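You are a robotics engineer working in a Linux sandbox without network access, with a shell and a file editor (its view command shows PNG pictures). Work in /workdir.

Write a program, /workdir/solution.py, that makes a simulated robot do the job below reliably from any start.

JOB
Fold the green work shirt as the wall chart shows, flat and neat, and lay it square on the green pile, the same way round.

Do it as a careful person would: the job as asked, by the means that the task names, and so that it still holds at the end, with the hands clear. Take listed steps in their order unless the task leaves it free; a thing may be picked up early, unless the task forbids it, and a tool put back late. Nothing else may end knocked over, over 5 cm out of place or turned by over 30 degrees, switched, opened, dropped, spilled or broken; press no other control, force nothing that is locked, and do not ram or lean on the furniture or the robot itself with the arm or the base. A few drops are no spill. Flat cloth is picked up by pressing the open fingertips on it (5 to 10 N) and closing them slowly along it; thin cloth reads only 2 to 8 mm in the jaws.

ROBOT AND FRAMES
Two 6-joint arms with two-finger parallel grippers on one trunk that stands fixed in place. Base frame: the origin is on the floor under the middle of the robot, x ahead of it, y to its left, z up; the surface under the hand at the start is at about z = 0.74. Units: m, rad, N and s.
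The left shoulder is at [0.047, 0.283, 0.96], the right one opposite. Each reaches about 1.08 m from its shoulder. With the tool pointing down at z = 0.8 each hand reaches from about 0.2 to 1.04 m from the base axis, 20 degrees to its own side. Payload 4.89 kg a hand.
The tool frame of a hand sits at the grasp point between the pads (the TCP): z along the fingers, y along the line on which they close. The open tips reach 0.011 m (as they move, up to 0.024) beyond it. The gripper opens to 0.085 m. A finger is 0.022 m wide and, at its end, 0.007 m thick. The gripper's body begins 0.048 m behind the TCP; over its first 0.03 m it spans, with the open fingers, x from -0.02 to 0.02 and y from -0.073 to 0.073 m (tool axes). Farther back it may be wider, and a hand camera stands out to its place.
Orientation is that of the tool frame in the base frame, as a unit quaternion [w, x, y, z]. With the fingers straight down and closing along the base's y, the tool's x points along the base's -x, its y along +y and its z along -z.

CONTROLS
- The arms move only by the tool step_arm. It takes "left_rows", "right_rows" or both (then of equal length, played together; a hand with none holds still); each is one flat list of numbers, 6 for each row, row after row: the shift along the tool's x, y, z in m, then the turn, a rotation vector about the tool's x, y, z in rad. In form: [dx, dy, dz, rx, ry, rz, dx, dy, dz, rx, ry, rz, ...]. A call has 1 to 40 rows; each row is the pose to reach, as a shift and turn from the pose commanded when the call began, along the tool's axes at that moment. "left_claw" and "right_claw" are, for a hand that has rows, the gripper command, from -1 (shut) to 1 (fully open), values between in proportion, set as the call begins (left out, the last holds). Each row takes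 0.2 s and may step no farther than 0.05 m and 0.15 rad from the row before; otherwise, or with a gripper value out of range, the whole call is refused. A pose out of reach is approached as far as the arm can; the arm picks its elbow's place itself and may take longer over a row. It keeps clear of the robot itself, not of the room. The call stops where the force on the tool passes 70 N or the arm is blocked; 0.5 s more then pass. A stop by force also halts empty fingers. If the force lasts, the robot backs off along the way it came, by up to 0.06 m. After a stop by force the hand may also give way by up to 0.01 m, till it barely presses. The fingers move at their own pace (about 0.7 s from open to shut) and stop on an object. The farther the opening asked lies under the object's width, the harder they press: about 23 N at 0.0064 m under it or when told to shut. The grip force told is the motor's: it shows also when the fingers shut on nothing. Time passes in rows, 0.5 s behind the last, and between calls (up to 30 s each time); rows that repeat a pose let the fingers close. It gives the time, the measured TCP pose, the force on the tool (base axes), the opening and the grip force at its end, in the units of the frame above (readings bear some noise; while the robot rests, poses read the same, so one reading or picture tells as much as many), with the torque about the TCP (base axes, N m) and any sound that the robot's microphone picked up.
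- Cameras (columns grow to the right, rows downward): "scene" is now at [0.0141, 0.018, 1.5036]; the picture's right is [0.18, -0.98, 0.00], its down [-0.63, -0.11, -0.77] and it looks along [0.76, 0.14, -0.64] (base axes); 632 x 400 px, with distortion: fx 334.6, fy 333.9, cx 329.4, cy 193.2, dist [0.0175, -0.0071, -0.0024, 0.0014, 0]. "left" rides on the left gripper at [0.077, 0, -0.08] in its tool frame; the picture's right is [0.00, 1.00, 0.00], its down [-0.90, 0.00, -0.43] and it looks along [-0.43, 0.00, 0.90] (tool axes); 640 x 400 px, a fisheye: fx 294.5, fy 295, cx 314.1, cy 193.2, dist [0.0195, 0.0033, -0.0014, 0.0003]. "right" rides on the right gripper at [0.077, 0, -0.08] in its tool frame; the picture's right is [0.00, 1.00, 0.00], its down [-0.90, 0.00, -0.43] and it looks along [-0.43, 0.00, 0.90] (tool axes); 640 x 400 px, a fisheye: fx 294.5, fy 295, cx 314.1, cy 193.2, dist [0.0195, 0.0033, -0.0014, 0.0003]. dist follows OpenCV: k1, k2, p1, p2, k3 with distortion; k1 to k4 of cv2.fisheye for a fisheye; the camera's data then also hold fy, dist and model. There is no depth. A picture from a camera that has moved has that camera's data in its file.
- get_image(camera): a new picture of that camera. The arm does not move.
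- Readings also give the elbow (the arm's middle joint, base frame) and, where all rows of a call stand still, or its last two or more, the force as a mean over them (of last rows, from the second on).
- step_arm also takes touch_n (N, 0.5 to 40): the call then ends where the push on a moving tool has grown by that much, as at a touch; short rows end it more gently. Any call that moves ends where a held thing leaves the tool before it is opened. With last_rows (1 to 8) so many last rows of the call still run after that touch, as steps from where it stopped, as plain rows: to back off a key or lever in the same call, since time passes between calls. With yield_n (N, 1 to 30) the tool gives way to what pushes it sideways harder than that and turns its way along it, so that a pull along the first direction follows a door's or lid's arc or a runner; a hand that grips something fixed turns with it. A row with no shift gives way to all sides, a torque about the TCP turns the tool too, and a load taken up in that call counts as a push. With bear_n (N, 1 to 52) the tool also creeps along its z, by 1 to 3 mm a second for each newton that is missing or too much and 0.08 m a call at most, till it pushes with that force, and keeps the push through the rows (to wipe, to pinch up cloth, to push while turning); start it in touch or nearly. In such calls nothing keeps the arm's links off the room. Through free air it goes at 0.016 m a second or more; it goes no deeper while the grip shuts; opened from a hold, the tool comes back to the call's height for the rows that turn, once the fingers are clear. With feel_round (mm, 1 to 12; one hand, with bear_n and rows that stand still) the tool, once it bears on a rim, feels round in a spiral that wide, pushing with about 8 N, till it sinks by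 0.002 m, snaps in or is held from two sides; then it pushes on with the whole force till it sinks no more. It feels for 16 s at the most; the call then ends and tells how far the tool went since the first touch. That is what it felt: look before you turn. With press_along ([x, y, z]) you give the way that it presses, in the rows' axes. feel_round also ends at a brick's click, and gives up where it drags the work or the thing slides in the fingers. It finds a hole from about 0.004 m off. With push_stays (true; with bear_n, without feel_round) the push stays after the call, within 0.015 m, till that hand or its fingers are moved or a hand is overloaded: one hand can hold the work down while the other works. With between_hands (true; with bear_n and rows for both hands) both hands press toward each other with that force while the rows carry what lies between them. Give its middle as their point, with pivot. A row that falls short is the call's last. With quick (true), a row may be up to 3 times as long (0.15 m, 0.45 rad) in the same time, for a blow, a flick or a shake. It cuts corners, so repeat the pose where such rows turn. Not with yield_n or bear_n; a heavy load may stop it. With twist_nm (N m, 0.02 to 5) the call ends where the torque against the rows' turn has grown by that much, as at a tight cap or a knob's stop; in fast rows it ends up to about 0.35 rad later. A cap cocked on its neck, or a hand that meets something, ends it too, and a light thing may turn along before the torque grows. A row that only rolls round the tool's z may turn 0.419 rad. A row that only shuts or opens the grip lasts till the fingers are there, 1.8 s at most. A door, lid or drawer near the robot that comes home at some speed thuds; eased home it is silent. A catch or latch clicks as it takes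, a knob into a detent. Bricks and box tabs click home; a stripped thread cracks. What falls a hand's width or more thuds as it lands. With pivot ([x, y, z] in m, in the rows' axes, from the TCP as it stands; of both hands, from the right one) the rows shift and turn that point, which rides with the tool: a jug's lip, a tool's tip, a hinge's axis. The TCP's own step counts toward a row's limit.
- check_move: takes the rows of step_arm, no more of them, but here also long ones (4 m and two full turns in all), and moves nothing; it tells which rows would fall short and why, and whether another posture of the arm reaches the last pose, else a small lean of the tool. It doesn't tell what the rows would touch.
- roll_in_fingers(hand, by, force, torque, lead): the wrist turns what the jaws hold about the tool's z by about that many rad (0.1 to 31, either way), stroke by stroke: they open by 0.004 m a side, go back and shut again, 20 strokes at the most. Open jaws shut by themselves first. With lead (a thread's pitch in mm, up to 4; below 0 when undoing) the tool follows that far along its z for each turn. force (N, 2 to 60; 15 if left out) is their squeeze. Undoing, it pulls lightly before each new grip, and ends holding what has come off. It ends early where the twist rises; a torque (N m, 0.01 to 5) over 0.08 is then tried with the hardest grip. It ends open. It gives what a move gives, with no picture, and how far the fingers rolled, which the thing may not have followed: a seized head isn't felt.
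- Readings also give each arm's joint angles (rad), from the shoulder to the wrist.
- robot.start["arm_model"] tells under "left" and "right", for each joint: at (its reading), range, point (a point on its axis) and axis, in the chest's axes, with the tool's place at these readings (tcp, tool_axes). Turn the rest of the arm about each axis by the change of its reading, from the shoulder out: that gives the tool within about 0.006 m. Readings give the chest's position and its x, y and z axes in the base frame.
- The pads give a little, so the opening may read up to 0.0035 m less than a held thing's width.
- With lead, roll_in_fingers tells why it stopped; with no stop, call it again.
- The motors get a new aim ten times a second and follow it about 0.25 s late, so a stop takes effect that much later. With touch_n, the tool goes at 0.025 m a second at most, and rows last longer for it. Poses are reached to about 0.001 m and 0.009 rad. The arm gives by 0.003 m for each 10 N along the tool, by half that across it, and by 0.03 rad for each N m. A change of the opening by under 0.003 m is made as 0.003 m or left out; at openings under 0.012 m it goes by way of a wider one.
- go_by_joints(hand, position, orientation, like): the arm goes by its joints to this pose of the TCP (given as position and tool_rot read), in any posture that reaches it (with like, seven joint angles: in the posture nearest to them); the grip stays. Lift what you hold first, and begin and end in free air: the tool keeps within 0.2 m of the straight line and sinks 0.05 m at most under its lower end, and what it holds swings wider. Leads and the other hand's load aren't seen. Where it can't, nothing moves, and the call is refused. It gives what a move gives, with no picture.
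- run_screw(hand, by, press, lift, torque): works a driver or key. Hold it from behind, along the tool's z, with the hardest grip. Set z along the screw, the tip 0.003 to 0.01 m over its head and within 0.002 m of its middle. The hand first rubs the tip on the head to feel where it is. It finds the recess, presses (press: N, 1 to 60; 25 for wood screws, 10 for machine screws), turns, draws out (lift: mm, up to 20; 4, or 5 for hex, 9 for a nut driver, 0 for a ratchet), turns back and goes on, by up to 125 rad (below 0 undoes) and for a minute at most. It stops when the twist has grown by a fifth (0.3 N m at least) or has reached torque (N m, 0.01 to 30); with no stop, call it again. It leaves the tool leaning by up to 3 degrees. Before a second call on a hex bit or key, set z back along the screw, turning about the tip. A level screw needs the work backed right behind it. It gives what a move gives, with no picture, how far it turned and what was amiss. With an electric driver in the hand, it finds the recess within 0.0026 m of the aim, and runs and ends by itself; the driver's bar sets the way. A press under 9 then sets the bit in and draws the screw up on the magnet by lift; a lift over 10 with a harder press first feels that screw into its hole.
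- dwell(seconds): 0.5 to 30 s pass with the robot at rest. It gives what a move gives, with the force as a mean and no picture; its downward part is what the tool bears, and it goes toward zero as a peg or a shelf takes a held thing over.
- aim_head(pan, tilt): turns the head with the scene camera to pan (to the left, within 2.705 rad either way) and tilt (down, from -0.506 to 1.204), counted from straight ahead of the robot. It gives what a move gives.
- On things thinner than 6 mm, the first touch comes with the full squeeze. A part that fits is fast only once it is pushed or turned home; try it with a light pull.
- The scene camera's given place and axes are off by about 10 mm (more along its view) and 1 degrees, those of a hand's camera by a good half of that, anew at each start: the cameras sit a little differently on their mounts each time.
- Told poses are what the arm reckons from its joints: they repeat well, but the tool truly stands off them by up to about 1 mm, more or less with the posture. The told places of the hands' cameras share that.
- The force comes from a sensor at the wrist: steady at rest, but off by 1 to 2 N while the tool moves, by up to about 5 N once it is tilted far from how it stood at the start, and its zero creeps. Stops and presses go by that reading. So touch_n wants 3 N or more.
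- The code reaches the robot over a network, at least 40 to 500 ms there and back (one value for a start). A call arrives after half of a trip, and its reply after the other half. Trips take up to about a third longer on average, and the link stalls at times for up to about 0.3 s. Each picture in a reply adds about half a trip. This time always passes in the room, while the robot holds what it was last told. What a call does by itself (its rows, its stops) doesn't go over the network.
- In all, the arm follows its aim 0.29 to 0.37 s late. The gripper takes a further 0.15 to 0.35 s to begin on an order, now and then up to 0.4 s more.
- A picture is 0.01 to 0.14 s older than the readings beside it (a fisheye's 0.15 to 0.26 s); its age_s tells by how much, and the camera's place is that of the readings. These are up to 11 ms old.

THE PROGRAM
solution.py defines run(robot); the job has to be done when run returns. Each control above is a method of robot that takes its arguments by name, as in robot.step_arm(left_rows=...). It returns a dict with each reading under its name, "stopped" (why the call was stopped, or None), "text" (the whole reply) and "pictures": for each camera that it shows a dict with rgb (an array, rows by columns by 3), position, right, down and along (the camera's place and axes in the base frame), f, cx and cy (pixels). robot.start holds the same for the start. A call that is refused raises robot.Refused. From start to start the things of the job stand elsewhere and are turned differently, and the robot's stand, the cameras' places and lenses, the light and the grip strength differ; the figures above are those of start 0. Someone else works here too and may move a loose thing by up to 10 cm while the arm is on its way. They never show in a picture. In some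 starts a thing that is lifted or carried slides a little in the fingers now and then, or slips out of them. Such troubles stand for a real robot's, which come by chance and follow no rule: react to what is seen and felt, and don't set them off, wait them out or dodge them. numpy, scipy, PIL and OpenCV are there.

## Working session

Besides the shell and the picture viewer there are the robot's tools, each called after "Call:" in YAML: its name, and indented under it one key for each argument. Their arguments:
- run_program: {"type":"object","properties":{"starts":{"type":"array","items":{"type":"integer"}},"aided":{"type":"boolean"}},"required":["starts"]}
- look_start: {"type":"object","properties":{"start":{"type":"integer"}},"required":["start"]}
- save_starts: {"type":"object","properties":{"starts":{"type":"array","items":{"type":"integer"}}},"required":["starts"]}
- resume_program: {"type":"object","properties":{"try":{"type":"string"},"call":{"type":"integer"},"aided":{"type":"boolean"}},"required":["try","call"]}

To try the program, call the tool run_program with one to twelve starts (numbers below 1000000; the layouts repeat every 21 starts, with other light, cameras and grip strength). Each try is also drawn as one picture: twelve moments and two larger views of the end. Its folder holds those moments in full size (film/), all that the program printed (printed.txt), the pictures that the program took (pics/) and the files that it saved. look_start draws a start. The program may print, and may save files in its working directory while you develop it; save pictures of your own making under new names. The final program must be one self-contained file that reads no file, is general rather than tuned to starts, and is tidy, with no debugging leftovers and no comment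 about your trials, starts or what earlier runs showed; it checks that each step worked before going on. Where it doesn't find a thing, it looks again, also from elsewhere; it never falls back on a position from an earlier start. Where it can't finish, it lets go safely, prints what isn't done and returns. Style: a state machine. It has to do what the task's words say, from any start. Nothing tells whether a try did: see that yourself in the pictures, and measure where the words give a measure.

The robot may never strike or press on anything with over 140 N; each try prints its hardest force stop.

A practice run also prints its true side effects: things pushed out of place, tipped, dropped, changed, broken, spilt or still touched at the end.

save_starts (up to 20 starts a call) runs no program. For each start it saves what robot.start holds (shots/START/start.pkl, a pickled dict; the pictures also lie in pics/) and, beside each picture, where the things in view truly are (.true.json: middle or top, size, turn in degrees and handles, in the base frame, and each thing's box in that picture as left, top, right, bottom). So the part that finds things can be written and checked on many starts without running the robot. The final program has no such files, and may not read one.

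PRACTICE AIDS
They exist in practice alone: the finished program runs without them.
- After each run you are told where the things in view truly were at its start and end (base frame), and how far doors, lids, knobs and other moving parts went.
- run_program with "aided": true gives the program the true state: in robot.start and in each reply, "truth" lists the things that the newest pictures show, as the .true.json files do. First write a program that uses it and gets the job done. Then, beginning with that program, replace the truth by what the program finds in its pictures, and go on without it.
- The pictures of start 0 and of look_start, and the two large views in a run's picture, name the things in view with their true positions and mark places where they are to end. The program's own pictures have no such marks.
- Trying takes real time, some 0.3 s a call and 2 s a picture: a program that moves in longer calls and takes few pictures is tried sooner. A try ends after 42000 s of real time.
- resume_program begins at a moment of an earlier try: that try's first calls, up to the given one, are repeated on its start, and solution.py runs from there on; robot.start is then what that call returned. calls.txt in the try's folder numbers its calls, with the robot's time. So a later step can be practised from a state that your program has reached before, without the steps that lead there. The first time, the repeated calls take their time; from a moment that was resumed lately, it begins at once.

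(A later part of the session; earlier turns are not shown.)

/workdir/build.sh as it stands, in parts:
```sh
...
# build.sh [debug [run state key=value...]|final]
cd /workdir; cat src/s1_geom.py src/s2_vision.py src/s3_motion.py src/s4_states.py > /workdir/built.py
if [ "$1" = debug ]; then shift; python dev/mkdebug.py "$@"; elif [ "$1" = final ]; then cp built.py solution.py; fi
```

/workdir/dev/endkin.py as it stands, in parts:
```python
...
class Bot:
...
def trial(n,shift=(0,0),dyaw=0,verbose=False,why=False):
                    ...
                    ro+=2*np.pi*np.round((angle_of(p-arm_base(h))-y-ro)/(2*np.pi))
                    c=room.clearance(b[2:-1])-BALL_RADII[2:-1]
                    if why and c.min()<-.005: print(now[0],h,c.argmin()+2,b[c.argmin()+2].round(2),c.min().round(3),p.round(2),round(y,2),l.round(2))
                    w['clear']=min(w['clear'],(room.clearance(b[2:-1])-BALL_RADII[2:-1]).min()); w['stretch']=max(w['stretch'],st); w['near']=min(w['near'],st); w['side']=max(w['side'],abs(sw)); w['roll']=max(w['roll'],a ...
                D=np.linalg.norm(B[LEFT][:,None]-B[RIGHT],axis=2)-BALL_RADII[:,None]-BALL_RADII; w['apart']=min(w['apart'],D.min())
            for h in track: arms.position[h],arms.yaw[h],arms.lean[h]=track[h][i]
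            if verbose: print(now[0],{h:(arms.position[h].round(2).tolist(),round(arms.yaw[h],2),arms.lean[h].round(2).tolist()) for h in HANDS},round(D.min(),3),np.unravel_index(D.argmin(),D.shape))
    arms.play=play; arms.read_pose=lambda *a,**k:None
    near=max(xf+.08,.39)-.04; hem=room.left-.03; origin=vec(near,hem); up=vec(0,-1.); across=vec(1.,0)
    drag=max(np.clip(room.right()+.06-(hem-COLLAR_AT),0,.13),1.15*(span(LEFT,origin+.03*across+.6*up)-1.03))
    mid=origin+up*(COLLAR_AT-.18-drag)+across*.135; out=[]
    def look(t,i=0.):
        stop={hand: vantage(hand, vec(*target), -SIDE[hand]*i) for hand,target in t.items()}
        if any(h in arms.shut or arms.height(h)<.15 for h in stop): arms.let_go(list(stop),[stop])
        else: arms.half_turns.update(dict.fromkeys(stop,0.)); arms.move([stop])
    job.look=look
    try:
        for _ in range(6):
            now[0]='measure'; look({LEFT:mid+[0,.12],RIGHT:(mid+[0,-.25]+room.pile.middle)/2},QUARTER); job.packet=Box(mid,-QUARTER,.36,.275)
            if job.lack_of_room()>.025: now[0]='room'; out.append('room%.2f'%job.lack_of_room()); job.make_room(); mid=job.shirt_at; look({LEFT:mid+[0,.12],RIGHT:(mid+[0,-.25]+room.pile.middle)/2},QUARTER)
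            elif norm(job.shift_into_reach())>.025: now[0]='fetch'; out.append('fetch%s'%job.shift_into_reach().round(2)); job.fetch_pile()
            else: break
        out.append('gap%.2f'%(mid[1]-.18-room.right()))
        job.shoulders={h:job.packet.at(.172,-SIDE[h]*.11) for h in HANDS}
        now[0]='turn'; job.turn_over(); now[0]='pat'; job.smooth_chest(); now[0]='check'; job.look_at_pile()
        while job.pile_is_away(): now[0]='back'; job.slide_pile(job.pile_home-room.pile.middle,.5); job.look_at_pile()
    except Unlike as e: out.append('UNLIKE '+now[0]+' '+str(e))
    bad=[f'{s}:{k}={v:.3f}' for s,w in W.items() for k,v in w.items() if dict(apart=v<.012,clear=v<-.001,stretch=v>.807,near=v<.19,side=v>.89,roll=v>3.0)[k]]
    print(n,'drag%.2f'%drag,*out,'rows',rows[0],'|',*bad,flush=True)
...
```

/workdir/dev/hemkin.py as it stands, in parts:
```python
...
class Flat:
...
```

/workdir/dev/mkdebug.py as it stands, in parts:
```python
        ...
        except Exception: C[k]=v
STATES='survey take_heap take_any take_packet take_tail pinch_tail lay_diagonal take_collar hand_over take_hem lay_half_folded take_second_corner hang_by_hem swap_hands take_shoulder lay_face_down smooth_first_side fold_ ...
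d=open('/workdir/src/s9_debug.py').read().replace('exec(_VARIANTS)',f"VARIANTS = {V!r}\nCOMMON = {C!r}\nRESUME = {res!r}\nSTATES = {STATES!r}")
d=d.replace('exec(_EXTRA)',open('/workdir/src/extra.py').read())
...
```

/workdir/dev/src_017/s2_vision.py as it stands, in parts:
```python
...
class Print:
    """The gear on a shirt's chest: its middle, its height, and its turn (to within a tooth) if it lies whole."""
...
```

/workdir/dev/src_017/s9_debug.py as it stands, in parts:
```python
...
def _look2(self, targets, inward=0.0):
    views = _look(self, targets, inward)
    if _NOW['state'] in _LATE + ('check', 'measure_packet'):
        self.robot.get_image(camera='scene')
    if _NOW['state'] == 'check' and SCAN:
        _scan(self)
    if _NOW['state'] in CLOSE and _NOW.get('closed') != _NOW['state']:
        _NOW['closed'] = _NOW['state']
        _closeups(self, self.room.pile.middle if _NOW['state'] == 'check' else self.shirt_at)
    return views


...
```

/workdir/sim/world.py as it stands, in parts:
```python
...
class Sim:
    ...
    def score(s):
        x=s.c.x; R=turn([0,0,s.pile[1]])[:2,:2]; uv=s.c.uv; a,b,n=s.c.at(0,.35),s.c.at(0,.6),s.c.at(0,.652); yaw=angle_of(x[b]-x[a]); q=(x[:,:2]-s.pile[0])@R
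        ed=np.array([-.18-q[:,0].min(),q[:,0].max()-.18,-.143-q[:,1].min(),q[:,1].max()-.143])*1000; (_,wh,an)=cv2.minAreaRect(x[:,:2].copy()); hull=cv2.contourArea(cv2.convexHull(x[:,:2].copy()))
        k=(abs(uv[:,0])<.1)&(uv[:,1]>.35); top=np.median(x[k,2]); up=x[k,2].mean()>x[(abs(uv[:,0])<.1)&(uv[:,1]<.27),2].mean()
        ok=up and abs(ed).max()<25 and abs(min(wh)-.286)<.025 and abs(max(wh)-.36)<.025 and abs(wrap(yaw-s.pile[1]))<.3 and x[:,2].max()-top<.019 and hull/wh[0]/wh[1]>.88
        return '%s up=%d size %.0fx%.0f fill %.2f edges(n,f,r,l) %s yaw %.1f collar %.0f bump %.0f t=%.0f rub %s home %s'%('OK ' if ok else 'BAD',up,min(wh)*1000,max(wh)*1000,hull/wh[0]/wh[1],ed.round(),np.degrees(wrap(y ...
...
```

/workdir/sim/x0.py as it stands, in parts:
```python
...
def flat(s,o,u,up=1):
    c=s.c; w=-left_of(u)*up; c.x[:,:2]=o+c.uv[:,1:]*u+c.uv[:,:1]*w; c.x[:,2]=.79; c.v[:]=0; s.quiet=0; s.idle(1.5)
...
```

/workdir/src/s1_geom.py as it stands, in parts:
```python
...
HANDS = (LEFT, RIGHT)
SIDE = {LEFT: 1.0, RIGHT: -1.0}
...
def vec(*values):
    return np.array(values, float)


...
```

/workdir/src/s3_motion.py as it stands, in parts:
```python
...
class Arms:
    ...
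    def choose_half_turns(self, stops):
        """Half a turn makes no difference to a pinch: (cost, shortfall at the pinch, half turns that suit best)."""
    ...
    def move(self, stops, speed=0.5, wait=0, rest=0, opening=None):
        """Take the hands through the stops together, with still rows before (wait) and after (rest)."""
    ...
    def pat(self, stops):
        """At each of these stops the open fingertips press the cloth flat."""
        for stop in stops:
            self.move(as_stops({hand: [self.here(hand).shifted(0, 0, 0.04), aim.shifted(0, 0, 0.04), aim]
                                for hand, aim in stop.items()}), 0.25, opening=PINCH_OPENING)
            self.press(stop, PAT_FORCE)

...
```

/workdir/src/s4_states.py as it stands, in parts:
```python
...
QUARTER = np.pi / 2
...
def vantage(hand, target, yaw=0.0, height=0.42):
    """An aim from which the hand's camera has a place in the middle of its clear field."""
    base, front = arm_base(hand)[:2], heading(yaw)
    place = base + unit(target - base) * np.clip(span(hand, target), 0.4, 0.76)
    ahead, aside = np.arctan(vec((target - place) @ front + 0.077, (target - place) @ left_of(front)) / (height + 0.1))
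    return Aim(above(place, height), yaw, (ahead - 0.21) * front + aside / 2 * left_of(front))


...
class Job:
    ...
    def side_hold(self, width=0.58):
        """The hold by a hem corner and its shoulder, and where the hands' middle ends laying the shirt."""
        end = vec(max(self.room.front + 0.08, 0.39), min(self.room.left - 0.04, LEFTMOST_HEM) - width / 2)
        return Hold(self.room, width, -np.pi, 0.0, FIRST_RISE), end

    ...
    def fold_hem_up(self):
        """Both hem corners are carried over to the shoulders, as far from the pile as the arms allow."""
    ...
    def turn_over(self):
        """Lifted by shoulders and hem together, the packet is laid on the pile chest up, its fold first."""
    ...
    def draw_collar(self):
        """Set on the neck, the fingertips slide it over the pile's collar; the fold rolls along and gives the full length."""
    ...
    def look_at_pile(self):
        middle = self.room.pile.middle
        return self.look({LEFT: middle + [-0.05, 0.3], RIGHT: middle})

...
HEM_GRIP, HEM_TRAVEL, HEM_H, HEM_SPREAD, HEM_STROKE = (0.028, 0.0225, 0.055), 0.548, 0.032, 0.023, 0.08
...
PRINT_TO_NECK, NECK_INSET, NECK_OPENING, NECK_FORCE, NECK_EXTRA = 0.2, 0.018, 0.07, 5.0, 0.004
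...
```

```bash
cd /workdir/dev && cat hemkin.py && cat fl.py && cat c3.py && ls ../runs | tail -20 && ls
```

```text
"""kinematics of fold_hem_up with ideal perception in all layouts"""
import sys
src=open('/workdir/dev/endkin.py').read().split("def trial")[0]; exec(src)
class Flat:
    def __init__(s,origin,w): s.o,s.w=origin,w
    def profile(s,*a): return np.array([(t,s.w) for t in np.arange(.03,.45,.01)])
    def edge(s,o,al,*a): return o,al
    def tip(s,score,reach=0):
        P=np.array([s.o,s.o+[s.w,0.012]]); return P[np.argmax(score(P))],None
def trial(n,shift=(0,0),verbose=False,over={},at=None):
    G.update(over)
    xf,yp,pc,yaw=L[n]; job=Job(Bot); room=job.room; arms=job.arms
    room.front,room.back,room.wall,room.left,room.tall=xf,xf+.79,yp-1.034,yp+.004,yp+.175
    a=np.radians(yaw); pc=vec(*pc); room.pile=Box(pc,a,.36,.286,Print(pc-.027*heading(a),.034,a)); w=dict(apart=9,clear=9,stretch=0,near=9,side=0,roll=0); rows=[0]; on=[False]
    def play(track,opening=None,**feel):
        for i in range(len(next(iter(track.values())))):
            rows[0]+=1; old={h:(arms.position[h],arms.yaw[h],arms.lean[h]) for h in HANDS}
            for t in(.5,1):
                B={}
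                for h in HANDS:
                    p,y,l=[o+(q-o)*t for o,q in zip(old[h],track[h][i])] if h in track else old[h]
                    b,st,sw,ro=[x[0] for x in arm_shape(h,p,tool_frame(y,l)[None])]; B[h]=b
                    ro+=2*np.pi*np.round((angle_of(p-arm_base(h))-y-ro)/(2*np.pi))
                    if on[0]: w['clear']=min(w['clear'],(room.clearance(b[2:-1])-BALL_RADII[2:-1]).min()); w['stretch']=max(w['stretch'],st); w['near']=min(w['near'],st); w['side']=max(w['side'],abs(sw)); w['roll']=max(w['roll'],abs(ro))
                D=np.linalg.norm(B[LEFT][:,None]-B[RIGHT],axis=2)-BALL_RADII[:,None]-BALL_RADII
                if on[0]: w['apart']=min(w['apart'],D.min())
            for h in track: arms.position[h],arms.yaw[h],arms.lean[h]=track[h][i]
            if verbose and on[0]: print({h[0]:(arms.position[h].round(2).tolist(),round(float(arms.yaw[h]),2),arms.lean[h].round(2).tolist()) for h in HANDS},round(D.min(),3),[int(v) for v in np.unravel_index(D.argmin(),D.shape)])
    arms.play=play; arms.read_pose=lambda *a,**k:None
    end=job.side_hold(.62)[1]
    origin=vec(end[0]-.025,end[1]+.31-.002)+shift if at is None else vec(*at); up=vec(0,-1.); across=vec(1.,0)
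    job.shirt_at=origin+.33*up+.13*across
    def inspect():
        arms.move([{hand: vantage(hand, job.shirt_at + [0.0, 0.17 * SIDE[hand]], -SIDE[hand]*QUARTER) for hand in HANDS}]); on[0]=True
        return Flat(origin,.255)
    job.inspect=inspect; job.measure_from_hem=lambda s:(origin,up,across); out=[]
    mid=job.shirt_at.copy()
    try:
        job.fold_hem_up(); out.append('near '+min(HANDS,key=lambda h:arms.position[h][0])); out.append('drag%.2f'%(job.shirt_at[1]-(origin[1]-.485)))
        out.append('lack%.2f'%(job.lack_of_room()-(job.shirt_at[1]-job.packet.middle[1]))); out.append('gap%.2f'%(job.shirt_at[1]-.18-room.right()))
        arms.let_go(HANDS,[{hand: vantage(hand, t, -SIDE[hand]*QUARTER) for hand,t in {LEFT:job.shirt_at+[0,.12],RIGHT:(job.shirt_at+[0,-.25]+room.pile.middle)/2}.items()}])
    except Unlike as e: out.append('UNLIKE '+str(e))
    print(n,origin.round(2),*out,'rows',rows[0],'|',*[f'{k}={v:.3f}' for k,v in w.items()],flush=True)
if __name__=='__main__':
    o=eval(sys.argv[2]) if len(sys.argv)>2 else {}
    for n in eval(sys.argv[1]): trial(n,**o)
"""fl.py prefix...: the shirt's true corners and neck in the frame of the pile's top shirt, at the check"""
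import sys,re,glob,numpy as np
for run in sys.argv[1:]:
  for d in sorted(glob.glob(f'/workdir/runs/{run}*')):
    T=P=None; on=False; first=None
    try: lines=open(d+'/log.txt').read().split('\n')
    except OSError: continue
    for l in lines:
        if l.startswith('====='):
            if on: break
            on=l.split()[1]=='check'
        s=l.strip()
        if s.startswith("T {'name': 'green work"): T=eval(s[2:])
        if s.startswith("T {'name': 'folded green"):
            q=eval(s[2:])
            if q['centre'][2]>.76: P=q
    if not on or not P: continue
    a=np.radians(P['yaw']+90); A=np.array([[np.cos(a),np.sin(a)],[-np.sin(a),np.cos(a)]]); c=np.array(P['centre'][:2])
    C=(np.array(T['corners'])[:,:2]-c)@A.T; C=C[np.lexsort((C[:,1],C[:,0]>0))]; N=(np.array(T['neck'][:2])-c)@A.T; O=(np.array(T['own_corners'])[:,:2]-c)@A.T
    print(d.split('/')[-1],'top %.3f'%(T['top_z']-.779),'corners',C.round(3).tolist(),'neck',N.round(3),'hem',O[:2,0].round(3),'fold-neck %.3f'%(N[0]-C[:2,0].mean()))
import sys,re,numpy as np,glob
def arr(o): return np.array(o[1])
for run in sys.argv[1:]:
  for d in sorted(glob.glob(f'/workdir/runs/{run}*')):
    S=[eval(l,{"array":lambda x:("__arr__",x)}) for l in open(d+'/states.txt')]
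    for n,name,job,room in S:
        if name!='turn_over': continue
        j=job[2]; p=j['packet'][2]; mid,al,ac=arr(p['middle']),arr(p['along']),arr(p['across'])
        fold=mid-al*p['length']/2
        T=None;k=0
        for l in open(d+'/log.txt'):
            m=re.match(r'#(\d+)',l)
            if m:k=int(m[1])
            if k>n: break
            if l.strip().startswith("T {'name': 'green work"): T=eval(l.strip()[2:])
        sh={h:round(float((arr(v)-fold)@al),3) for h,v in j['shoulders'].items()}
        own=np.array(T['own_corners'])[:,:2]; cor=np.array(T['corners'])[:,:2]
        print(d.split('/')[-1],'w',round(p['width'],3),'P',sh,'hem',((own[:2]-fold)@al).round(3),'lat',((own[:2]-mid)@ac).round(3),'cor',np.sort((cor-fold)@al).round(3),'neck',round(float((np.array(T['neck'][:2])-fold)@al),3))
009_start17
010_start17
011_start17
012_start17
013_start17
014_start17
015_start17
016_start17
017_start21
017_start22
017_start23
017_start26
017_start28
017_start30
017_start31
017_start32
017_start34
017_start35
017_start36
017_start39
base0.py
c1.py
c2.py
c3.py
chk_pile.py
e1.py
e2.py
e3.py
endkin.py
f2.py
fake0.py
fin.py
fl.py
g1.py
hang.py
hemkin.py
hm.py
kin0.py
lg.py
mkdebug.py
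mont.py
o1.py
ov.py
pm.py
reach9.py
rv.py
scan1.py
scan2.py
short.py
short2.py
src_007
src_008
src_016
src_017
stage.py
t.py
tr.py
tv.py
util.py
v1.py
v2.py
v3.py
vis0.py
```

```bash
cd /workdir/dev && python - <<'E'
s=open('endkin.py').read()
a=s.index("    near=max(xf+.08,.39)-.04"); b=s.index("    def look(t,i=0.):")
s=s[:a]+'''    class Flat:
        def __init__(s,origin,w): s.o,s.w=origin,w
        def profile(s,*a): return np.array([(t,s.w) for t in np.arange(.03,.45,.01)])
        def edge(s,o,al,*a): return o,al
        def tip(s,score,reach=0):
            P=np.array([s.o,s.o+[s.w,0.012]]); return P[np.argmax(score(P))],None
    end=job.side_hold(.62)[1]; origin=vec(end[0]-.025,end[1]+.31-.002); up=vec(0,-1.); across=vec(1.,0); out=[]
    job.shirt_at=origin+.33*up+.13*across
    def inspect():
        arms.move([{hand: vantage(hand, job.shirt_at + [0.0, 0.17 * SIDE[hand]], -SIDE[hand]*QUARTER) for hand in HANDS}]); now[0]='hem'
        return Flat(origin,.255)
    job.inspect=inspect; job.measure_from_hem=lambda s:(origin,up,across); now[0]='pre'
    job.fold_hem_up(); mid=job.shirt_at.copy(); drag=mid[1]-(origin[1]-.485)
    def pop():
        job.look_at_pile(); p=room.pile
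        return Print(p.gear.middle-.025*p.along,.05,p.gear.spin),None
    job.print_on_pile=pop
'''+s[b:]
s=s.replace("now[0]='turn'; job.turn_over(); now[0]='pat'","now[0]='turn'; job.turn_over(); now[0]='draw'; job.draw_collar(); now[0]='pat'")
open('endkin.py','w').write(s)
E
time python endkin.py "range(0,21,2)" > /tmp/e0.txt 2>&1 & cd /workdir/dev; sleep 2; python endkin.py "range(1,21,2)" > /tmp/e1.txt 2>&1; wait; cat /tmp/e0.txt /tmp/e1.txt
```

```text
0 drag0.28 room0.05 fetch[0.02 0.22] gap0.05 rows 270 | hem:clear=-0.013 fetch:clear=-0.006
2 drag0.31 fetch[-0.05  0.22] gap0.04 rows 255 | turn:clear=-0.015 pat:clear=-0.019 check:clear=-0.014
4 drag0.14 gap0.05 rows 162 | hem:stretch=0.807
6 drag0.24 room0.08 fetch[-0.02  0.24] fetch[-0.06  0.01] gap0.03 rows 337 | back:near=0.187
8 drag0.20 fetch[0.01 0.11] gap0.05 rows 236 |
10 drag0.15 gap0.05 rows 167 | pat:clear=-0.001
12 drag0.31 fetch[-0.06  0.23] fetch[-0.06  0.  ] gap0.03 rows 312 | back:near=0.188
14 drag0.13 gap0.05 rows 164 |
16 drag0.19 fetch[-0.02  0.12] gap0.05 rows 235 | fetch:clear=-0.004
18 drag0.18 gap0.05 rows 162 | hem:clear=-0.013
20 drag0.18 fetch[-0.01  0.11] gap0.05 rows 240 |
1 drag0.31 fetch[-0.2   0.27] fetch[-0.24  0.02] gap0.02 rows 358 |
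3 drag0.20 room0.05 fetch[0.02 0.12] gap0.05 rows 268 |
5 drag0.14 gap0.05 rows 164 |
7 drag0.13 gap0.05 rows 164 | hem:stretch=0.807
9 drag0.31 fetch[-0.25  0.24] fetch[-0.23 -0.01] gap0.05 rows 348 | turn:clear=-0.002
11 drag0.29 fetch[-0.17  0.14] fetch[-0.12 -0.02] gap0.05 rows 307 | turn:clear=-0.002
13 drag0.11 gap0.10 rows 168 | turn:clear=-0.003
15 drag0.20 room0.10 fetch[0.01 0.21] gap0.05 rows 280 |
17 drag0.11 gap0.10 rows 168 | turn:clear=-0.007 pat:clear=-0.007 pat:near=0.181 check:clear=-0.002 check:near=0.181
19 drag0.24 fetch[-0.03  0.16] gap0.05 rows 239 |
real	0m19.807s
user	0m19.857s
sys	0m0.036s
```

```bash
cd /workdir/dev && python endkin.py "[2,17]" "dict(why=True)" | awk '!s[$1 $2 $3]++'
```

```text
turn left 4 [0.07 0.14 1.31] -0.008 [ 0.26 -0.42  1.11] -1.19 [-0.28 -0.62]
pat left 4 [0.14 0.03 1.16] -0.018 [ 0.38 -0.47  0.83] -1.34 [ 0.22 -0.97]
check left 4 [0.15 0.03 1.15] -0.014 [ 0.37 -0.44  0.79] -1.34 [ 0.22 -0.97]
2 drag0.31 fetch[-0.05  0.22] gap0.04 rows 255 | turn:clear=-0.015 pat:clear=-0.019 check:clear=-0.014
17 drag0.11 gap0.10 rows 168 | turn:clear=-0.007 pat:clear=-0.007 pat:near=0.181 check:clear=-0.002 check:near=0.181
```

```bash
cd /workdir && python - <<'E'
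import re
p='src/s3_motion.py'; s=open(p).read()
s=s.replace('''        """At each of these stops the open fingertips press the cloth flat."""
        for stop in stops:
''','''        """At each of these stops the open fingertips press the cloth flat."""
        self.half_turns = self.choose_half_turns(stops[:1])[2]
        for stop in stops:
''')
open(p,'w').write(s)
p='dev/mkdebug.py'; s=open(p).read()
s=s.replace("turn_over smooth_chest","turn_over draw_collar smooth_chest"); open(p,'w').write(s)
p='src/s9_debug.py'; s=open(p).read()
s=s.replace("_LATE + ('check', 'measure_packet')","_LATE + ('check', 'measure_packet', 'draw_collar')"); open(p,'w').write(s)
E
cat > src/variants.py <<'E'
COMMON=dict(LAX=('width','one side in','first side','on top','on the pile','shoulders do'),END_ON=('check','measure_packet','fold_hem_up','fold_second_side','smooth_first_side'),STOP_AT=300,UNTIL=('take_any','take_tail'),BEGIN=None,SCAN=True,CLOSE=(),FORCE=None,SEE=())
T=dict(HEM_TRAVEL=0.535)
N=dict(NECK_FORCE=3.0)
V={45:{},46:T,48:N,50:{},54:{**T,**N},58:{},59:N,61:T,62:{},49:{**T,**N},57:N,51:{}}
E
./build.sh debug; cd dev; python endkin.py "[2,17,4,9,13]"; cat ../sim/four.sh; cd ../sim; time ./four.sh "3,4" "8,17" "over={'MOST_FAILURES':0}" film=0 2>&1 | tail -30
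```

```text
starts [45, 46, 48, 50, 54, 58, 59, 61, 62, 49, 57, 51]
2 drag0.31 fetch[-0.05  0.22] gap0.04 rows 255 | turn:clear=-0.015 pat:clear=-0.019 check:clear=-0.014
17 drag0.11 gap0.10 rows 169 | turn:clear=-0.007 pat:clear=-0.007
4 drag0.14 gap0.05 rows 162 | hem:stretch=0.807
9 drag0.31 fetch[-0.25  0.24] fetch[-0.23 -0.01] gap0.05 rows 348 | turn:clear=-0.002
13 drag0.11 gap0.10 rows 166 | turn:clear=-0.003
#!/bin/bash
# four.sh "a,b" "c,d" args...
a=$1; b=$2; shift; shift
(python go.py $a "$@" > /tmp/o1 2>&1 & python go.py $b "$@" > /tmp/o2 2>&1; wait); cat /tmp/o1 /tmp/o2 | grep -v '^ *[0-9.]* [a-z_]* $\|^room\|0.52[0-9] {\|^Not done' | cut -c1-220
4 return_pile BAD up=1 size 266x267 fill 0.90 edges(n,f,r,l) [-19. -55.  42.   6.] yaw -14.9 collar -28 bump 46 t=209 rub 0.0 home [0.001 0.005] wall 22 []
       stretch 0.518 {'left': array([-0.226,  0.024]), 'right': array([0.   , 0.499])}
       stretch 0.456 {'left': array([-0.238,  0.   ]), 'right': array([0.238, 0.   ])}
       stretch 0.607 {'left': array([-0.238,  0.   ]), 'right': array([-0.135,  0.621])}
  75.1 smooth_first_side -190..238(404) -166..238(386) -119..238(355) -119..360(479) -119..238(354) len 647 top 55
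       UNLIKE the first side is not folded in
  87.7 fold_second_side -190..238(396) -166..238(369) -166..238(356) -119..360(479) -119..238(356) len 655 top 73
 103.0 fold_hem_up -166..119(262) -166..119(252) -119..143(250) -119..143(261) -119..166(261) len 663 top 62
 138.3 turn_over -166..119(259) -190..143(252) -190..143(265) -166..143(261) -119..143(261) len 359 top 63
 179.3 check BAD up=1 size 287x306 fill 0.95 edges(n,f,r,l) [-17. -29.  24.  -8.] yaw 15.1 collar 18 bump 46 t=179 rub 0.0 home [0.014 0.114]
       UNLIKE the shirt does not lie square on the pile
check: the shirt does not lie square on the pile
       UNLIKE the side of the pile is out of reach
return_pile: the side of the pile is out of reach
       UNLIKE the side of the pile is out of reach
return_pile: the side of the pile is out of reach
8 return_pile BAD up=1 size 287x305 fill 0.95 edges(n,f,r,l) [-16. -29.  24.  -8.] yaw 15.2 collar 18 bump 46 t=205 rub 0.0 home [0.001 0.005] wall 19 ['overstretch 2 @117.6']
       stretch 0.518 {'left': array([-0.226,  0.024]), 'right': array([0.   , 0.499])}
       stretch 0.456 {'left': array([-0.238,  0.   ]), 'right': array([0.238, 0.   ])}
       stretch 0.604 {'left': array([-0.238,  0.   ]), 'right': array([-0.135,  0.621])}
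  74.8 smooth_first_side -190..238(343) -190..238(356) -166..238(356) -142..309(415) -119..238(352) len 613 top 54
  87.4 fold_second_side -190..238(360) -190..238(376) -166..238(376) -119..309(418) -119..238(354) len 603 top 64
 100.7 fold_hem_up -190..238(213) -190..95(243) -166..119(256) -119..143(247) -119..119(236) len 612 top 83
       UNLIKE the sides are not folded to width
       UNLIKE the shoulders do not lie flat
       UNLIKE the shoulders do not lie flat
 123.2 turn_over -166..214(138) -190..166(224) -190..119(243) -166..119(238) -119..119(237) len 335 top 84
       UNLIKE the chest does not lie flat on top
draw_collar: the chest does not lie flat on top
17 return_pile BAD up=0 size 197x278 fill 0.86 edges(n,f,r,l) [ -16. -112.    6.   16.] yaw 39.0 collar 52 bump 67 t=147 rub 0.0 home [0. 0.] wall 19 ['overstretch 2 @112.2', 'overstretch 3 @112.3', 'ARMS COLLIDE @115.2'
real	0m45.424s
user	1m23.307s
sys	0m1.388s
```

```bash
cd /workdir/sim; cat /tmp/o1 | cut -c1-200 | head -40; python go.py 17 debug=1 film=0 "over={'MOST_FAILURES':0}" > /tmp/o3 2>&1; grep -n -A22 "===== fold_hem_up" log.txt | cut -c1-200
```

```text
   0.0 survey 
   7.8 take_heap 
  15.1 lay_half_folded 
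       stretch 0.517 {'left': array([-0.226,  0.024]), 'right': array([0.   , 0.499])}
  24.7 take_second_corner 
  35.2 hang_by_hem 
       stretch 0.459 {'left': array([-0.238,  0.   ]), 'right': array([0.238, 0.   ])}
  48.9 take_shoulder 
  59.3 lay_face_down 
       stretch 0.606 {'left': array([-0.238,  0.   ]), 'right': array([-0.119,  0.618])}
  72.7 smooth_first_side -166..238(404) -166..238(400) -142..238(379) -119..360(478) -119..238(349) len 610 top 42
       UNLIKE the first side is not folded in
  85.4 fold_second_side -166..238(381) -142..238(376) -142..238(369) -119..360(478) -119..238(354) len 619 top 56
 100.7 fold_hem_up -166..119(256) -142..119(258) -142..119(255) -119..143(242) -119..119(235) len 620 top 51
 116.6 measure_packet 
 121.8 fetch_pile 
 131.2 measure_packet 
 135.9 turn_over -166..119(262) -166..119(246) -142..119(245) -119..119(237) -119..119(237) len 342 top 69
       UNLIKE the chest does not lie flat on top
draw_collar: the chest does not lie flat on top
 157.0 clear_up 
 158.9 return_pile 
 171.4 return_pile 
Not done: the shirt does not lie folded on the pile.
room [-0.    -0.01   0.02   0.002  0.182] pile [-0.001 -0.006] 0.002
3 return_pile BAD up=0 size 368x380 fill 0.73 edges(n,f,r,l) [ 88. -52. -25.  97.] yaw 81.5 collar 200 bump 73 t=172 rub 0.0 home [0.001 0.005] wall 21 []
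   0.0 survey 
   8.2 take_heap 
  15.5 lay_half_folded 
       stretch 0.517 {'left': array([-0.226,  0.024]), 'right': array([0.   , 0.499])}
  25.0 take_second_corner 
  35.4 hang_by_hem 
       stretch 0.456 {'left': array([-0.238,  0.   ]), 'right': array([0.238, 0.   ])}
  49.0 take_shoulder 
  59.5 lay_face_down 
       stretch 0.603 {'left': array([-0.238,  0.   ]), 'right': array([-0.119,  0.618])}
  72.8 smooth_first_side -166..238(404) -166..238(399) -142..238(379) -142..360(477) -119..238(349) len 609 top 75
       UNLIKE the first side is not folded in
  85.5 fold_second_side -166..238(384) -142..238(378) -142..238(373) -119..360(478) -119..238(353) len 612 top 59
 100.8 fold_hem_up -166..95(256) -142..119(257) -142..119(256) -119..143(253) -119..143(251) len 613 top 46grep: log.txt: No such file or directory
```

```bash
cd /workdir/sim; ls; ls -t | head -3; f=$(find /workdir/sim /tmp -name 'log.txt' -mmin -3 | head -1); echo $f; grep -A26 "===== fold_hem_up" $f | cut -c1-200
```

```text
cloth.py
dbg.py
ends.py
four.sh
go.py
jit.py
kern.py
var.py
world.py
x0.py
x1.py
x2.py
x3.py
x4.py
x5.py
go.py
world.py
x5.py
/tmp/log.txt
===== fold_hem_up 107.91999999999567
#60 fold_hem_up step_arm rows=11 {'quick': True, 'left_claw': 0.0588235294117645, 'right_claw': 0.0588235294117645} t=111.97999999999486 wall=17 stopped=None
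     left [0.4874, 0.1845, 1.1803] F [0.0, 0.0, 0.0] w 0.045
     right [0.4874, -0.1526, 1.1803] F [0.0, 0.0, 0.0] w 0.045
#61 fold_hem_up get_image rows=0 {'camera': 'left'} t=112.47999999999476 wall=17 stopped=None
#62 fold_hem_up get_image rows=0 {'camera': 'right'} t=112.97999999999466 wall=17 stopped=None
#63 fold_hem_up get_image rows=0 {'camera': 'scene'} t=113.47999999999456 wall=17 stopped=None
     pinch {'left': ([0.387, 0.323, 0.745], -0.01), 'right': ([0.597, 0.321, 0.745], -0.01)}
#64 fold_hem_up step_arm rows=9 {'quick': True, 'left_claw': 0.2941176470588234, 'right_claw': 0.2941176470588234} t=116.17999999999402 wall=17 stopped=None
     left [0.3865, 0.3232, 0.767] F [0.0, 0.0, 11.2] w 0.055
     right [0.5962, 0.3209, 0.7641] F [0.0, 0.0, 1.8] w 0.055
#65 fold_hem_up step_arm rows=3 {'bear_n': 6.5} t=117.93999999999367 wall=17 stopped=None
     left [0.3865, 0.3232, 0.767] F [0.0, 0.0, 7.4] w 0.055
     right [0.5963, 0.3209, 0.7641] F [0.0, 0.0, 5.8] w 0.055
#66 fold_hem_up step_arm rows=1 {'bear_n': 6.5, 'left_claw': -1.0, 'right_claw': -1.0} t=119.99999999999326 wall=17 stopped=None
     left [0.3865, 0.3232, 0.7647] F [2.3, -0.0, -0.8] w 0.0065
     right [0.5963, 0.3209, 0.7639] F [-2.3, 0.0, 4.4] w 0.0035
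#67 fold_hem_up step_arm rows=19 {'quick': True, 'left_claw': -1.0, 'right_claw': -1.0} t=124.69999999999233 wall=18 stopped=None
     left [0.3735, -0.1247, 0.7925] F [12.1, -0.3, -1.0] w 0.0065
     right [0.6106, -0.1308, 0.7878] F [-12.1, 0.3, -0.6] w 0.0035
#68 fold_hem_up get_image rows=0 {'camera': 'scene'} t=125.19999999999223 wall=18 stopped=None
===== measure_packet 124.69999999999233
#69 measure_packet step_arm rows=14 {'quick': True, 'left_claw': 0.0588235294117645, 'right_claw': 0.0588235294117645} t=129.35999999999237 wall=19 stopped=None
     left [0.4843, 0.0899, 1.183] F [0.0, 0.0, 0.0] w 0.045
     right [0.4842, -0.3787, 1.1814] F [0.0, 0.0, 0.0] w 0.045
#70 measure_packet get_image rows=0 {'camera': 'left'} t=129.85999999999262 wall=19 stopped=None
#71 measure_packet get_image rows=0 {'camera': 'right'} t=130.35999999999288 wall=19 stopped=Nonefind: ‘/tmp/bash_tool_1534474d-4909-4a46-9628-5e6c1daca0b8’: Permission denied
```

Call:
run_program:
  starts: [45,46,48,50,54,58,59,61,62,49,57,51]
  aided: true

```text
start 45: the simulator could not run this start; take another

start 46: the program ran to its end; ended at 190 s after 113 calls; force stops 0; side effects: none; picture: runs/018_start46/film.png
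truly, at the start (base frame, m): green work shirt middle [0.615, 0.085, 0.781], its own corners (two of the hem, then the upper outer ends) [[0.477, 0.123, 0.742], [0.614, 0.104, 0.741], [0.532, 0.005, 0.743], [0.542, 0.161, 0.741]], the middle of its top edge [0.755, 0.082, 0.749], 13% lying open; nylon wheel middle [0.56, 0.525, 0.75], turned -90.0 degrees; red clamp middle [0.5, 0.455, 0.749], turned -90.0 degrees; black pulley middle [0.435, 0.525, 0.749], turned -90.0 degrees; blue box right front ear middle [0.561, 0.656, 0.741], turned to -0.0 degrees (shut 90.0, open 0.0); blue box inner wall middle [0.445, 0.602, 0.741], turned to -0.0 degrees (shut 90.0, open 0.0); folded green shirt middle [0.566, -0.399, 0.769], turned -100.0 degrees; brass bushing middle [0.38, 0.455, 0.75], turned -90.0 degrees; blue box wall top middle [0.445, 0.629, 0.741], turned to -0.0 degrees (shut 90.0, open 0.0); folded green shirt middle [0.582, -0.398, 0.749], turned -102.0 degrees; blue box front wall middle [0.445, 0.657, 0.741], turned to -0.0 degrees (shut 90.0, open 0.0)
truly, at the end (base frame, m): green work shirt middle [0.534, -0.39, 0.791], its own corners (two of the hem, then the upper outer ends) [[0.706, -0.359, 0.793], [0.676, -0.484, 0.79], [0.535, -0.361, 0.784], [0.483, -0.369, 0.789]], the middle of its top edge [0.709, -0.42, 0.787], 29% lying open; folded green shirt middle [0.566, -0.4, 0.769], turned -100.0 degrees; folded green shirt middle [0.582, -0.398, 0.749], turned -102.0 degrees
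truly, parts that move: blue box right front ear turns from 90 (shut) to 0 (open) degrees: -0 at the start, -0 to -0 on the way, -0 at the end; blue box inner wall turns from 90 (shut) to 0 (open) degrees: -0 at the start, -0 to -0 on the way, -0 at the end; blue box wall top turns from 90 (shut) to 0 (open) degrees: -0 at the start, -0 to -0 on the way, -0 at the end; blue box front wall turns from 90 (shut) to 0 (open) degrees: -0 at the start, -0 to -0 on the way, -0 at the end; blue box left front ear turns from 90 (shut) to 0 (open) degrees: -0 at the start, -0 to -0 on the way, -0 at the end; blue box right side turns from 90 (shut) to 0 (open) degrees: 0 at the start, 0 to 0 on the way, 0 at the end; blue box left side turns from 90 (shut) to 0 (open) degrees: 0 at the start, 0 to 0 on the way, 0 at the end
The shirt lies folded on the pile.

start 48: the program ran to its end; ended at 253 s after 145 calls; force stops 0; side effects: none; picture: runs/018_start48/film.png
truly, at the start (base frame, m): green work shirt middle [0.642, -0.005, 0.781], its own corners (two of the hem, then the upper outer ends) [[0.508, 0.044, 0.742], [0.643, 0.014, 0.741], [0.554, -0.079, 0.743], [0.576, 0.076, 0.741]], the middle of its top edge [0.782, -0.019, 0.749], 13% lying open; red clamp middle [0.6, 0.355, 0.749], turned -90.0 degrees; nylon wheel middle [0.66, 0.425, 0.75], turned -90.0 degrees; brass bushing middle [0.48, 0.355, 0.75], turned -90.0 degrees; black pulley middle [0.535, 0.425, 0.749], turned -90.0 degrees; blue box inner wall middle [0.545, 0.502, 0.741], turned to -0.0 degrees (shut 90.0, open 0.0); bracket middle [0.42, 0.425, 0.749], turned -90.0 degrees; folded green shirt middle [0.68, -0.496, 0.769], turned -98.0 degrees; blue box wall top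 middle [0.545, 0.529, 0.741], turned to -0.0 degrees (shut 90.0, open 0.0); blue box right front ear middle [0.661, 0.556, 0.741], turned to -0.0 degrees (shut 90.0, open 0.0); folded green shirt middle [0.696, -0.497, 0.749], turned -101.0 degrees
truly, at the end (base frame, m): green work shirt middle [0.635, -0.466, 0.791], its own corners (two of the hem, then the upper outer ends) [[0.813, -0.422, 0.788], [0.805, -0.546, 0.794], [0.65, -0.427, 0.784], [0.586, -0.474, 0.806]], the middle of its top edge [0.812, -0.475, 0.785], 27% lying open; folded green shirt middle [0.67, -0.475, 0.769], turned -94.0 degrees; folded green shirt middle [0.68, -0.476, 0.749], turned -96.0 degrees
truly, parts that move: blue box inner wall turns from 90 (shut) to 0 (open) degrees: -0 at the start, -0 to -0 on the way, -0 at the end; blue box wall top turns from 90 (shut) to 0 (open) degrees: -0 at the start, -0 to -0 on the way, -0 at the end; blue box right front ear turns from 90 (shut) to 0 (open) degrees: -0 at the start, -0 to -0 on the way, -0 at the end; blue box front wall turns from 90 (shut) to 0 (open) degrees: -0 at the start, -0 to -0 on the way, -0 at the end; blue box left front ear turns from 90 (shut) to 0 (open) degrees: -0 at the start, -0 to -0 on the way, -0 at the end; blue box left side turns from 90 (shut) to 0 (open) degrees: 0 at the start, 0 to 0 on the way, 0 at the end; blue box right side turns from 90 (shut) to 0 (open) degrees: 0 at the start, 0 to 0 on the way, 0 at the end
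The shirt lies folded on the pile.

start 50: the simulator could not run this start; take another

start 54: the program ran to its end; ended at 231 s after 119 calls; force stops 0; side effects: none; picture: runs/018_start54/film.png
truly, at the start (base frame, m): green work shirt middle [0.631, -0.245, 0.781], its own corners (two of the hem, then the upper outer ends) [[0.502, -0.183, 0.742], [0.634, -0.227, 0.741], [0.535, -0.309, 0.743], [0.573, -0.157, 0.741]], the middle of its top edge [0.769, -0.273, 0.749], 13% lying open; red clamp middle [0.55, 0.205, 0.749], turned -90.0 degrees; brass bushing middle [0.43, 0.205, 0.75], turned -90.0 degrees; nylon wheel middle [0.61, 0.275, 0.75], turned -90.0 degrees; black pulley middle [0.485, 0.275, 0.749], turned -90.0 degrees; folded green shirt middle [0.611, -0.627, 0.769], turned -92.0 degrees; folded green shirt middle [0.628, -0.626, 0.749], turned -95.0 degrees; bracket middle [0.37, 0.275, 0.749], turned -90.0 degrees; blue box inner wall middle [0.495, 0.352, 0.741], turned to -0.0 degrees (shut 90.0, open 0.0)
truly, at the end (base frame, m): green work shirt middle [0.583, -0.609, 0.79], its own corners (two of the hem, then the upper outer ends) [[0.762, -0.548, 0.786], [0.766, -0.673, 0.792], [0.611, -0.568, 0.792], [0.535, -0.615, 0.79]], the middle of its top edge [0.761, -0.588, 0.787], 28% lying open; folded green shirt middle [0.612, -0.611, 0.769], turned -89.0 degrees; folded green shirt middle [0.633, -0.601, 0.749], turned -91.0 degrees
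truly, parts that move: blue box inner wall turns from 90 (shut) to 0 (open) degrees: -0 at the start, -0 to -0 on the way, -0 at the end; blue box right front ear turns from 90 (shut) to 0 (open) degrees: -0 at the start, -0 to -0 on the way, -0 at the end; blue box wall top turns from 90 (shut) to 0 (open) degrees: -0 at the start, -0 to -0 on the way, -0 at the end; blue box left front ear turns from 90 (shut) to 0 (open) degrees: -0 at the start, -0 to -0 on the way, -0 at the end; blue box front wall turns from 90 (shut) to 0 (open) degrees: -0 at the start, -0 to -0 on the way, -0 at the end; blue box left side turns from 90 (shut) to 0 (open) degrees: 0 at the start, 0 to 0 on the way, 0 at the end; blue box right side turns from 90 (shut) to 0 (open) degrees: 0 at the start, 0 to 0 on the way, 0 at the end
The shirt lies folded on the pile.

start 58: the program ran to its end; ended at 220 s after 127 calls; force stops 0; side effects: none; picture: runs/018_start58/film.png
truly, at the start (base frame, m): green work shirt middle [0.71, -0.102, 0.781], its own corners (two of the hem, then the upper outer ends) [[0.57, -0.077, 0.742], [0.708, -0.084, 0.741], [0.635, -0.19, 0.743], [0.631, -0.033, 0.741]], the middle of its top edge [0.85, -0.092, 0.749], 13% lying open; folded green shirt middle [0.626, -0.529, 0.769], turned -79.0 degrees; folded green shirt middle [0.64, -0.515, 0.749], turned -82.0 degrees; red clamp middle [0.6, 0.355, 0.749], turned -90.0 degrees; brass bushing middle [0.48, 0.355, 0.75], turned -90.0 degrees
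truly, at the end (base frame, m): green work shirt middle [0.614, -0.531, 0.791], its own corners (two of the hem, then the upper outer ends) [[0.799, -0.472, 0.79], [0.793, -0.588, 0.792], [0.649, -0.499, 0.787], [0.59, -0.569, 0.794]], the middle of its top edge [0.777, -0.492, 0.786], 28% lying open; folded green shirt middle [0.631, -0.52, 0.769], turned -80.0 degrees; folded green shirt middle [0.643, -0.51, 0.749], turned -81.0 degrees
truly, parts that move: blue box right front ear turns from 90 (shut) to 0 (open) degrees: -0 at the start, -0 to -0 on the way, -0 at the end; blue box inner wall turns from 90 (shut) to 0 (open) degrees: -0 at the start, -0 to -0 on the way, -0 at the end; blue box wall top turns from 90 (shut) to 0 (open) degrees: -0 at the start, -0 to -0 on the way, -0 at the end; blue box front wall turns from 90 (shut) to 0 (open) degrees: -0 at the start, -0 to -0 on the way, -0 at the end; blue box left front ear turns from 90 (shut) to 0 (open) degrees: -0 at the start, -0 to -0 on the way, -0 at the end; blue box left side turns from 90 (shut) to 0 (open) degrees: 0 at the start, 0 to 0 on the way, 0 at the end; blue box right side turns from 90 (shut) to 0 (open) degrees: 0 at the start, 0 to 0 on the way, 0 at the end
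The shirt lies folded on the pile.

start 59: the program ran to its end; ended at 174 s after 103 calls; force stops 0; side effects: none; picture: runs/018_start59/film.png
truly, at the start (base frame, m): green work shirt middle [0.573, 0.043, 0.781], its own corners (two of the hem, then the upper outer ends) [[0.431, 0.058, 0.742], [0.57, 0.061, 0.741], [0.505, -0.05, 0.743], [0.489, 0.106, 0.741]], the middle of its top edge [0.712, 0.063, 0.749], 13% lying open; red clamp middle [0.45, 0.405, 0.749], turned -90.0 degrees; folded green shirt middle [0.484, -0.481, 0.769], turned -82.0 degrees; folded green shirt middle [0.499, -0.467, 0.749], turned -85.0 degrees; nylon wheel middle [0.51, 0.475, 0.75], turned -90.0 degrees; brass bushing middle [0.33, 0.405, 0.75], turned -90.0 degrees; black pulley middle [0.385, 0.475, 0.749], turned -90.0 degrees
truly, at the end (base frame, m): green work shirt middle [0.457, -0.489, 0.793], its own corners (two of the hem, then the upper outer ends) [[0.631, -0.411, 0.785], [0.619, -0.533, 0.795], [0.431, -0.495, 0.784], [0.438, -0.507, 0.797]], the middle of its top edge [0.622, -0.458, 0.783], 27% lying open; folded green shirt middle [0.484, -0.481, 0.769], turned -82.0 degrees; folded green shirt middle [0.499, -0.467, 0.749], turned -85.0 degrees
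truly, parts that move: blue box inner wall turns from 90 (shut) to 0 (open) degrees: -0 at the start, -0 to -0 on the way, -0 at the end; blue box wall top turns from 90 (shut) to 0 (open) degrees: -0 at the start, -0 to -0 on the way, -0 at the end; blue box right front ear turns from 90 (shut) to 0 (open) degrees: -0 at the start, -0 to -0 on the way, -0 at the end; blue box front wall turns from 90 (shut) to 0 (open) degrees: -0 at the start, -0 to -0 on the way, -0 at the end; blue box left front ear turns from 90 (shut) to 0 (open) degrees: -0 at the start, -0 to -0 on the way, -0 at the end; blue box right side turns from 90 (shut) to 0 (open) degrees: 0 at the start, 0 to 0 on the way, 0 at the end; blue box left side turns from 90 (shut) to 0 (open) degrees: 0 at the start, 0 to 0 on the way, 0 at the end
The shirt lies folded on the pile.

start 61: the program ran to its end; ended at 204 s after 120 calls; force stops 0; side effects: none; picture: runs/018_start61/film.png
truly, at the start (base frame, m): green work shirt middle [0.722, -0.098, 0.781], its own corners (two of the hem, then the upper outer ends) [[0.589, -0.048, 0.742], [0.723, -0.079, 0.741], [0.633, -0.171, 0.743], [0.657, -0.016, 0.741]], the middle of its top edge [0.862, -0.113, 0.749], 13% lying open; brass bushing middle [0.48, 0.355, 0.75], turned -90.0 degrees; red clamp middle [0.6, 0.355, 0.749], turned -90.0 degrees; folded green shirt middle [0.685, -0.51, 0.769], turned -79.0 degrees; black pulley middle [0.535, 0.425, 0.749], turned -90.0 degrees; folded green shirt middle [0.698, -0.497, 0.749], turned -81.0 degrees; bracket middle [0.42, 0.425, 0.749], turned -90.0 degrees; nylon wheel middle [0.66, 0.425, 0.75], turned -90.0 degrees; blue box inner wall middle [0.545, 0.502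, 0.741], turned to -0.0 degrees (shut 90.0, open 0.0)
truly, at the end (base frame, m): green work shirt middle [0.659, -0.502, 0.791], its own corners (two of the hem, then the upper outer ends) [[0.811, -0.383, 0.789], [0.828, -0.501, 0.788], [0.643, -0.496, 0.784], [0.654, -0.505, 0.807]], the middle of its top edge [0.826, -0.465, 0.786], 28% lying open; folded green shirt middle [0.684, -0.499, 0.769], turned -78.0 degrees; folded green shirt middle [0.698, -0.49, 0.749], turned -79.0 degrees
truly, parts that move: blue box inner wall turns from 90 (shut) to 0 (open) degrees: -0 at the start, -0 to -0 on the way, -0 at the end; blue box right front ear turns from 90 (shut) to 0 (open) degrees: -0 at the start, -0 to -0 on the way, -0 at the end; blue box left front ear turns from 90 (shut) to 0 (open) degrees: -0 at the start, -0 to -0 on the way, -0 at the end; blue box wall top turns from 90 (shut) to 0 (open) degrees: -0 at the start, -0 to -0 on the way, -0 at the end; blue box front wall turns from 90 (shut) to 0 (open) degrees: -0 at the start, -0 to -0 on the way, -0 at the end; blue box left side turns from 90 (shut) to 0 (open) degrees: 0 at the start, 0 to 0 on the way, 0 at the end; blue box right side turns from 90 (shut) to 0 (open) degrees: 0 at the start, 0 to 0 on the way, 0 at the end
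The shirt lies folded on the pile.

start 62: the program ran to its end; ended at 215 s after 128 calls; force stops 0; side effects: none; picture: runs/018_start62/film.png
truly, at the start (base frame, m): green work shirt middle [0.593, 0.003, 0.781], its own corners (two of the hem, then the upper outer ends) [[0.483, 0.094, 0.742], [0.6, 0.02, 0.741], [0.485, -0.037, 0.743], [0.558, 0.102, 0.741]], the middle of its top edge [0.72, -0.058, 0.749], 13% lying open; red clamp middle [0.5, 0.355, 0.749], turned -90.0 degrees; nylon wheel middle [0.56, 0.425, 0.75], turned -90.0 degrees; folded green shirt middle [0.597, -0.516, 0.769], turned -83.0 degrees; folded green shirt middle [0.611, -0.503, 0.749], turned -86.0 degrees; black pulley middle [0.435, 0.425, 0.749], turned -90.0 degrees; brass bushing middle [0.38, 0.355, 0.75], turned -90.0 degrees
truly, at the end (base frame, m): green work shirt middle [0.561, -0.501, 0.791], its own corners (two of the hem, then the upper outer ends) [[0.713, -0.414, 0.789], [0.73, -0.551, 0.798], [0.53, -0.498, 0.784], [0.587, -0.509, 0.788]], the middle of its top edge [0.74, -0.472, 0.785], 29% lying open; folded green shirt middle [0.596, -0.504, 0.769], turned -79.0 degrees; folded green shirt middle [0.612, -0.495, 0.749], turned -82.0 degrees
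truly, parts that move: blue box inner wall turns from 90 (shut) to 0 (open) degrees: -0 at the start, -0 to -0 on the way, -0 at the end; blue box right front ear turns from 90 (shut) to 0 (open) degrees: -0 at the start, -0 to -0 on the way, -0 at the end; blue box wall top turns from 90 (shut) to 0 (open) degrees: -0 at the start, -0 to -0 on the way, -0 at the end; blue box left front ear turns from 90 (shut) to 0 (open) degrees: -0 at the start, -0 to -0 on the way, -0 at the end; blue box front wall turns from 90 (shut) to 0 (open) degrees: -0 at the start, -0 to -0 on the way, -0 at the end; blue box right side turns from 90 (shut) to 0 (open) degrees: 0 at the start, 0 to 0 on the way, 0 at the end; blue box left side turns from 90 (shut) to 0 (open) degrees: 0 at the start, 0 to 0 on the way, 0 at the end
The shirt lies folded on the pile.

start 49: the program ran to its end; ended at 202 s after 112 calls; force stops 0; side effects: none; picture: runs/018_start49/film.png
truly, at the start (base frame, m): green work shirt middle [0.591, 0.063, 0.781], its own corners (two of the hem, then the upper outer ends) [[0.484, 0.157, 0.742], [0.599, 0.079, 0.741], [0.482, 0.026, 0.743], [0.559, 0.163, 0.741]], the middle of its top edge [0.716, -0.001, 0.749], 13% lying open; red clamp middle [0.5, 0.505, 0.749], turned -90.0 degrees; folded green shirt middle [0.503, -0.384, 0.769], turned -91.0 degrees; brass bushing middle [0.38, 0.505, 0.75], turned -90.0 degrees; folded green shirt middle [0.52, -0.382, 0.749], turned -94.0 degrees; black pulley middle [0.435, 0.575, 0.749], turned -90.0 degrees
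truly, at the end (base frame, m): green work shirt middle [0.467, -0.385, 0.79], its own corners (two of the hem, then the upper outer ends) [[0.649, -0.355, 0.787], [0.625, -0.502, 0.788], [0.472, -0.366, 0.784], [0.409, -0.397, 0.785]], the middle of its top edge [0.646, -0.356, 0.79], 29% lying open; folded green shirt middle [0.503, -0.384, 0.769], turned -91.0 degrees; folded green shirt middle [0.52, -0.382, 0.749], turned -94.0 degrees
truly, parts that move: blue box inner wall turns from 90 (shut) to 0 (open) degrees: -0 at the start, -0 to -0 on the way, -0 at the end; blue box wall top turns from 90 (shut) to 0 (open) degrees: -0 at the start, -0 to -0 on the way, -0 at the end; blue box front wall turns from 90 (shut) to 0 (open) degrees: -0 at the start, -0 to -0 on the way, -0 at the end; blue box right front ear turns from 90 (shut) to 0 (open) degrees: -0 at the start, -0 to -0 on the way, -0 at the end; blue box left front ear turns from 90 (shut) to 0 (open) degrees: -0 at the start, -0 to -0 on the way, -0 at the end
The shirt lies folded on the pile.

start 57: the simulator could not run this start; take another

start 51: the simulator could not run this start; take another
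```

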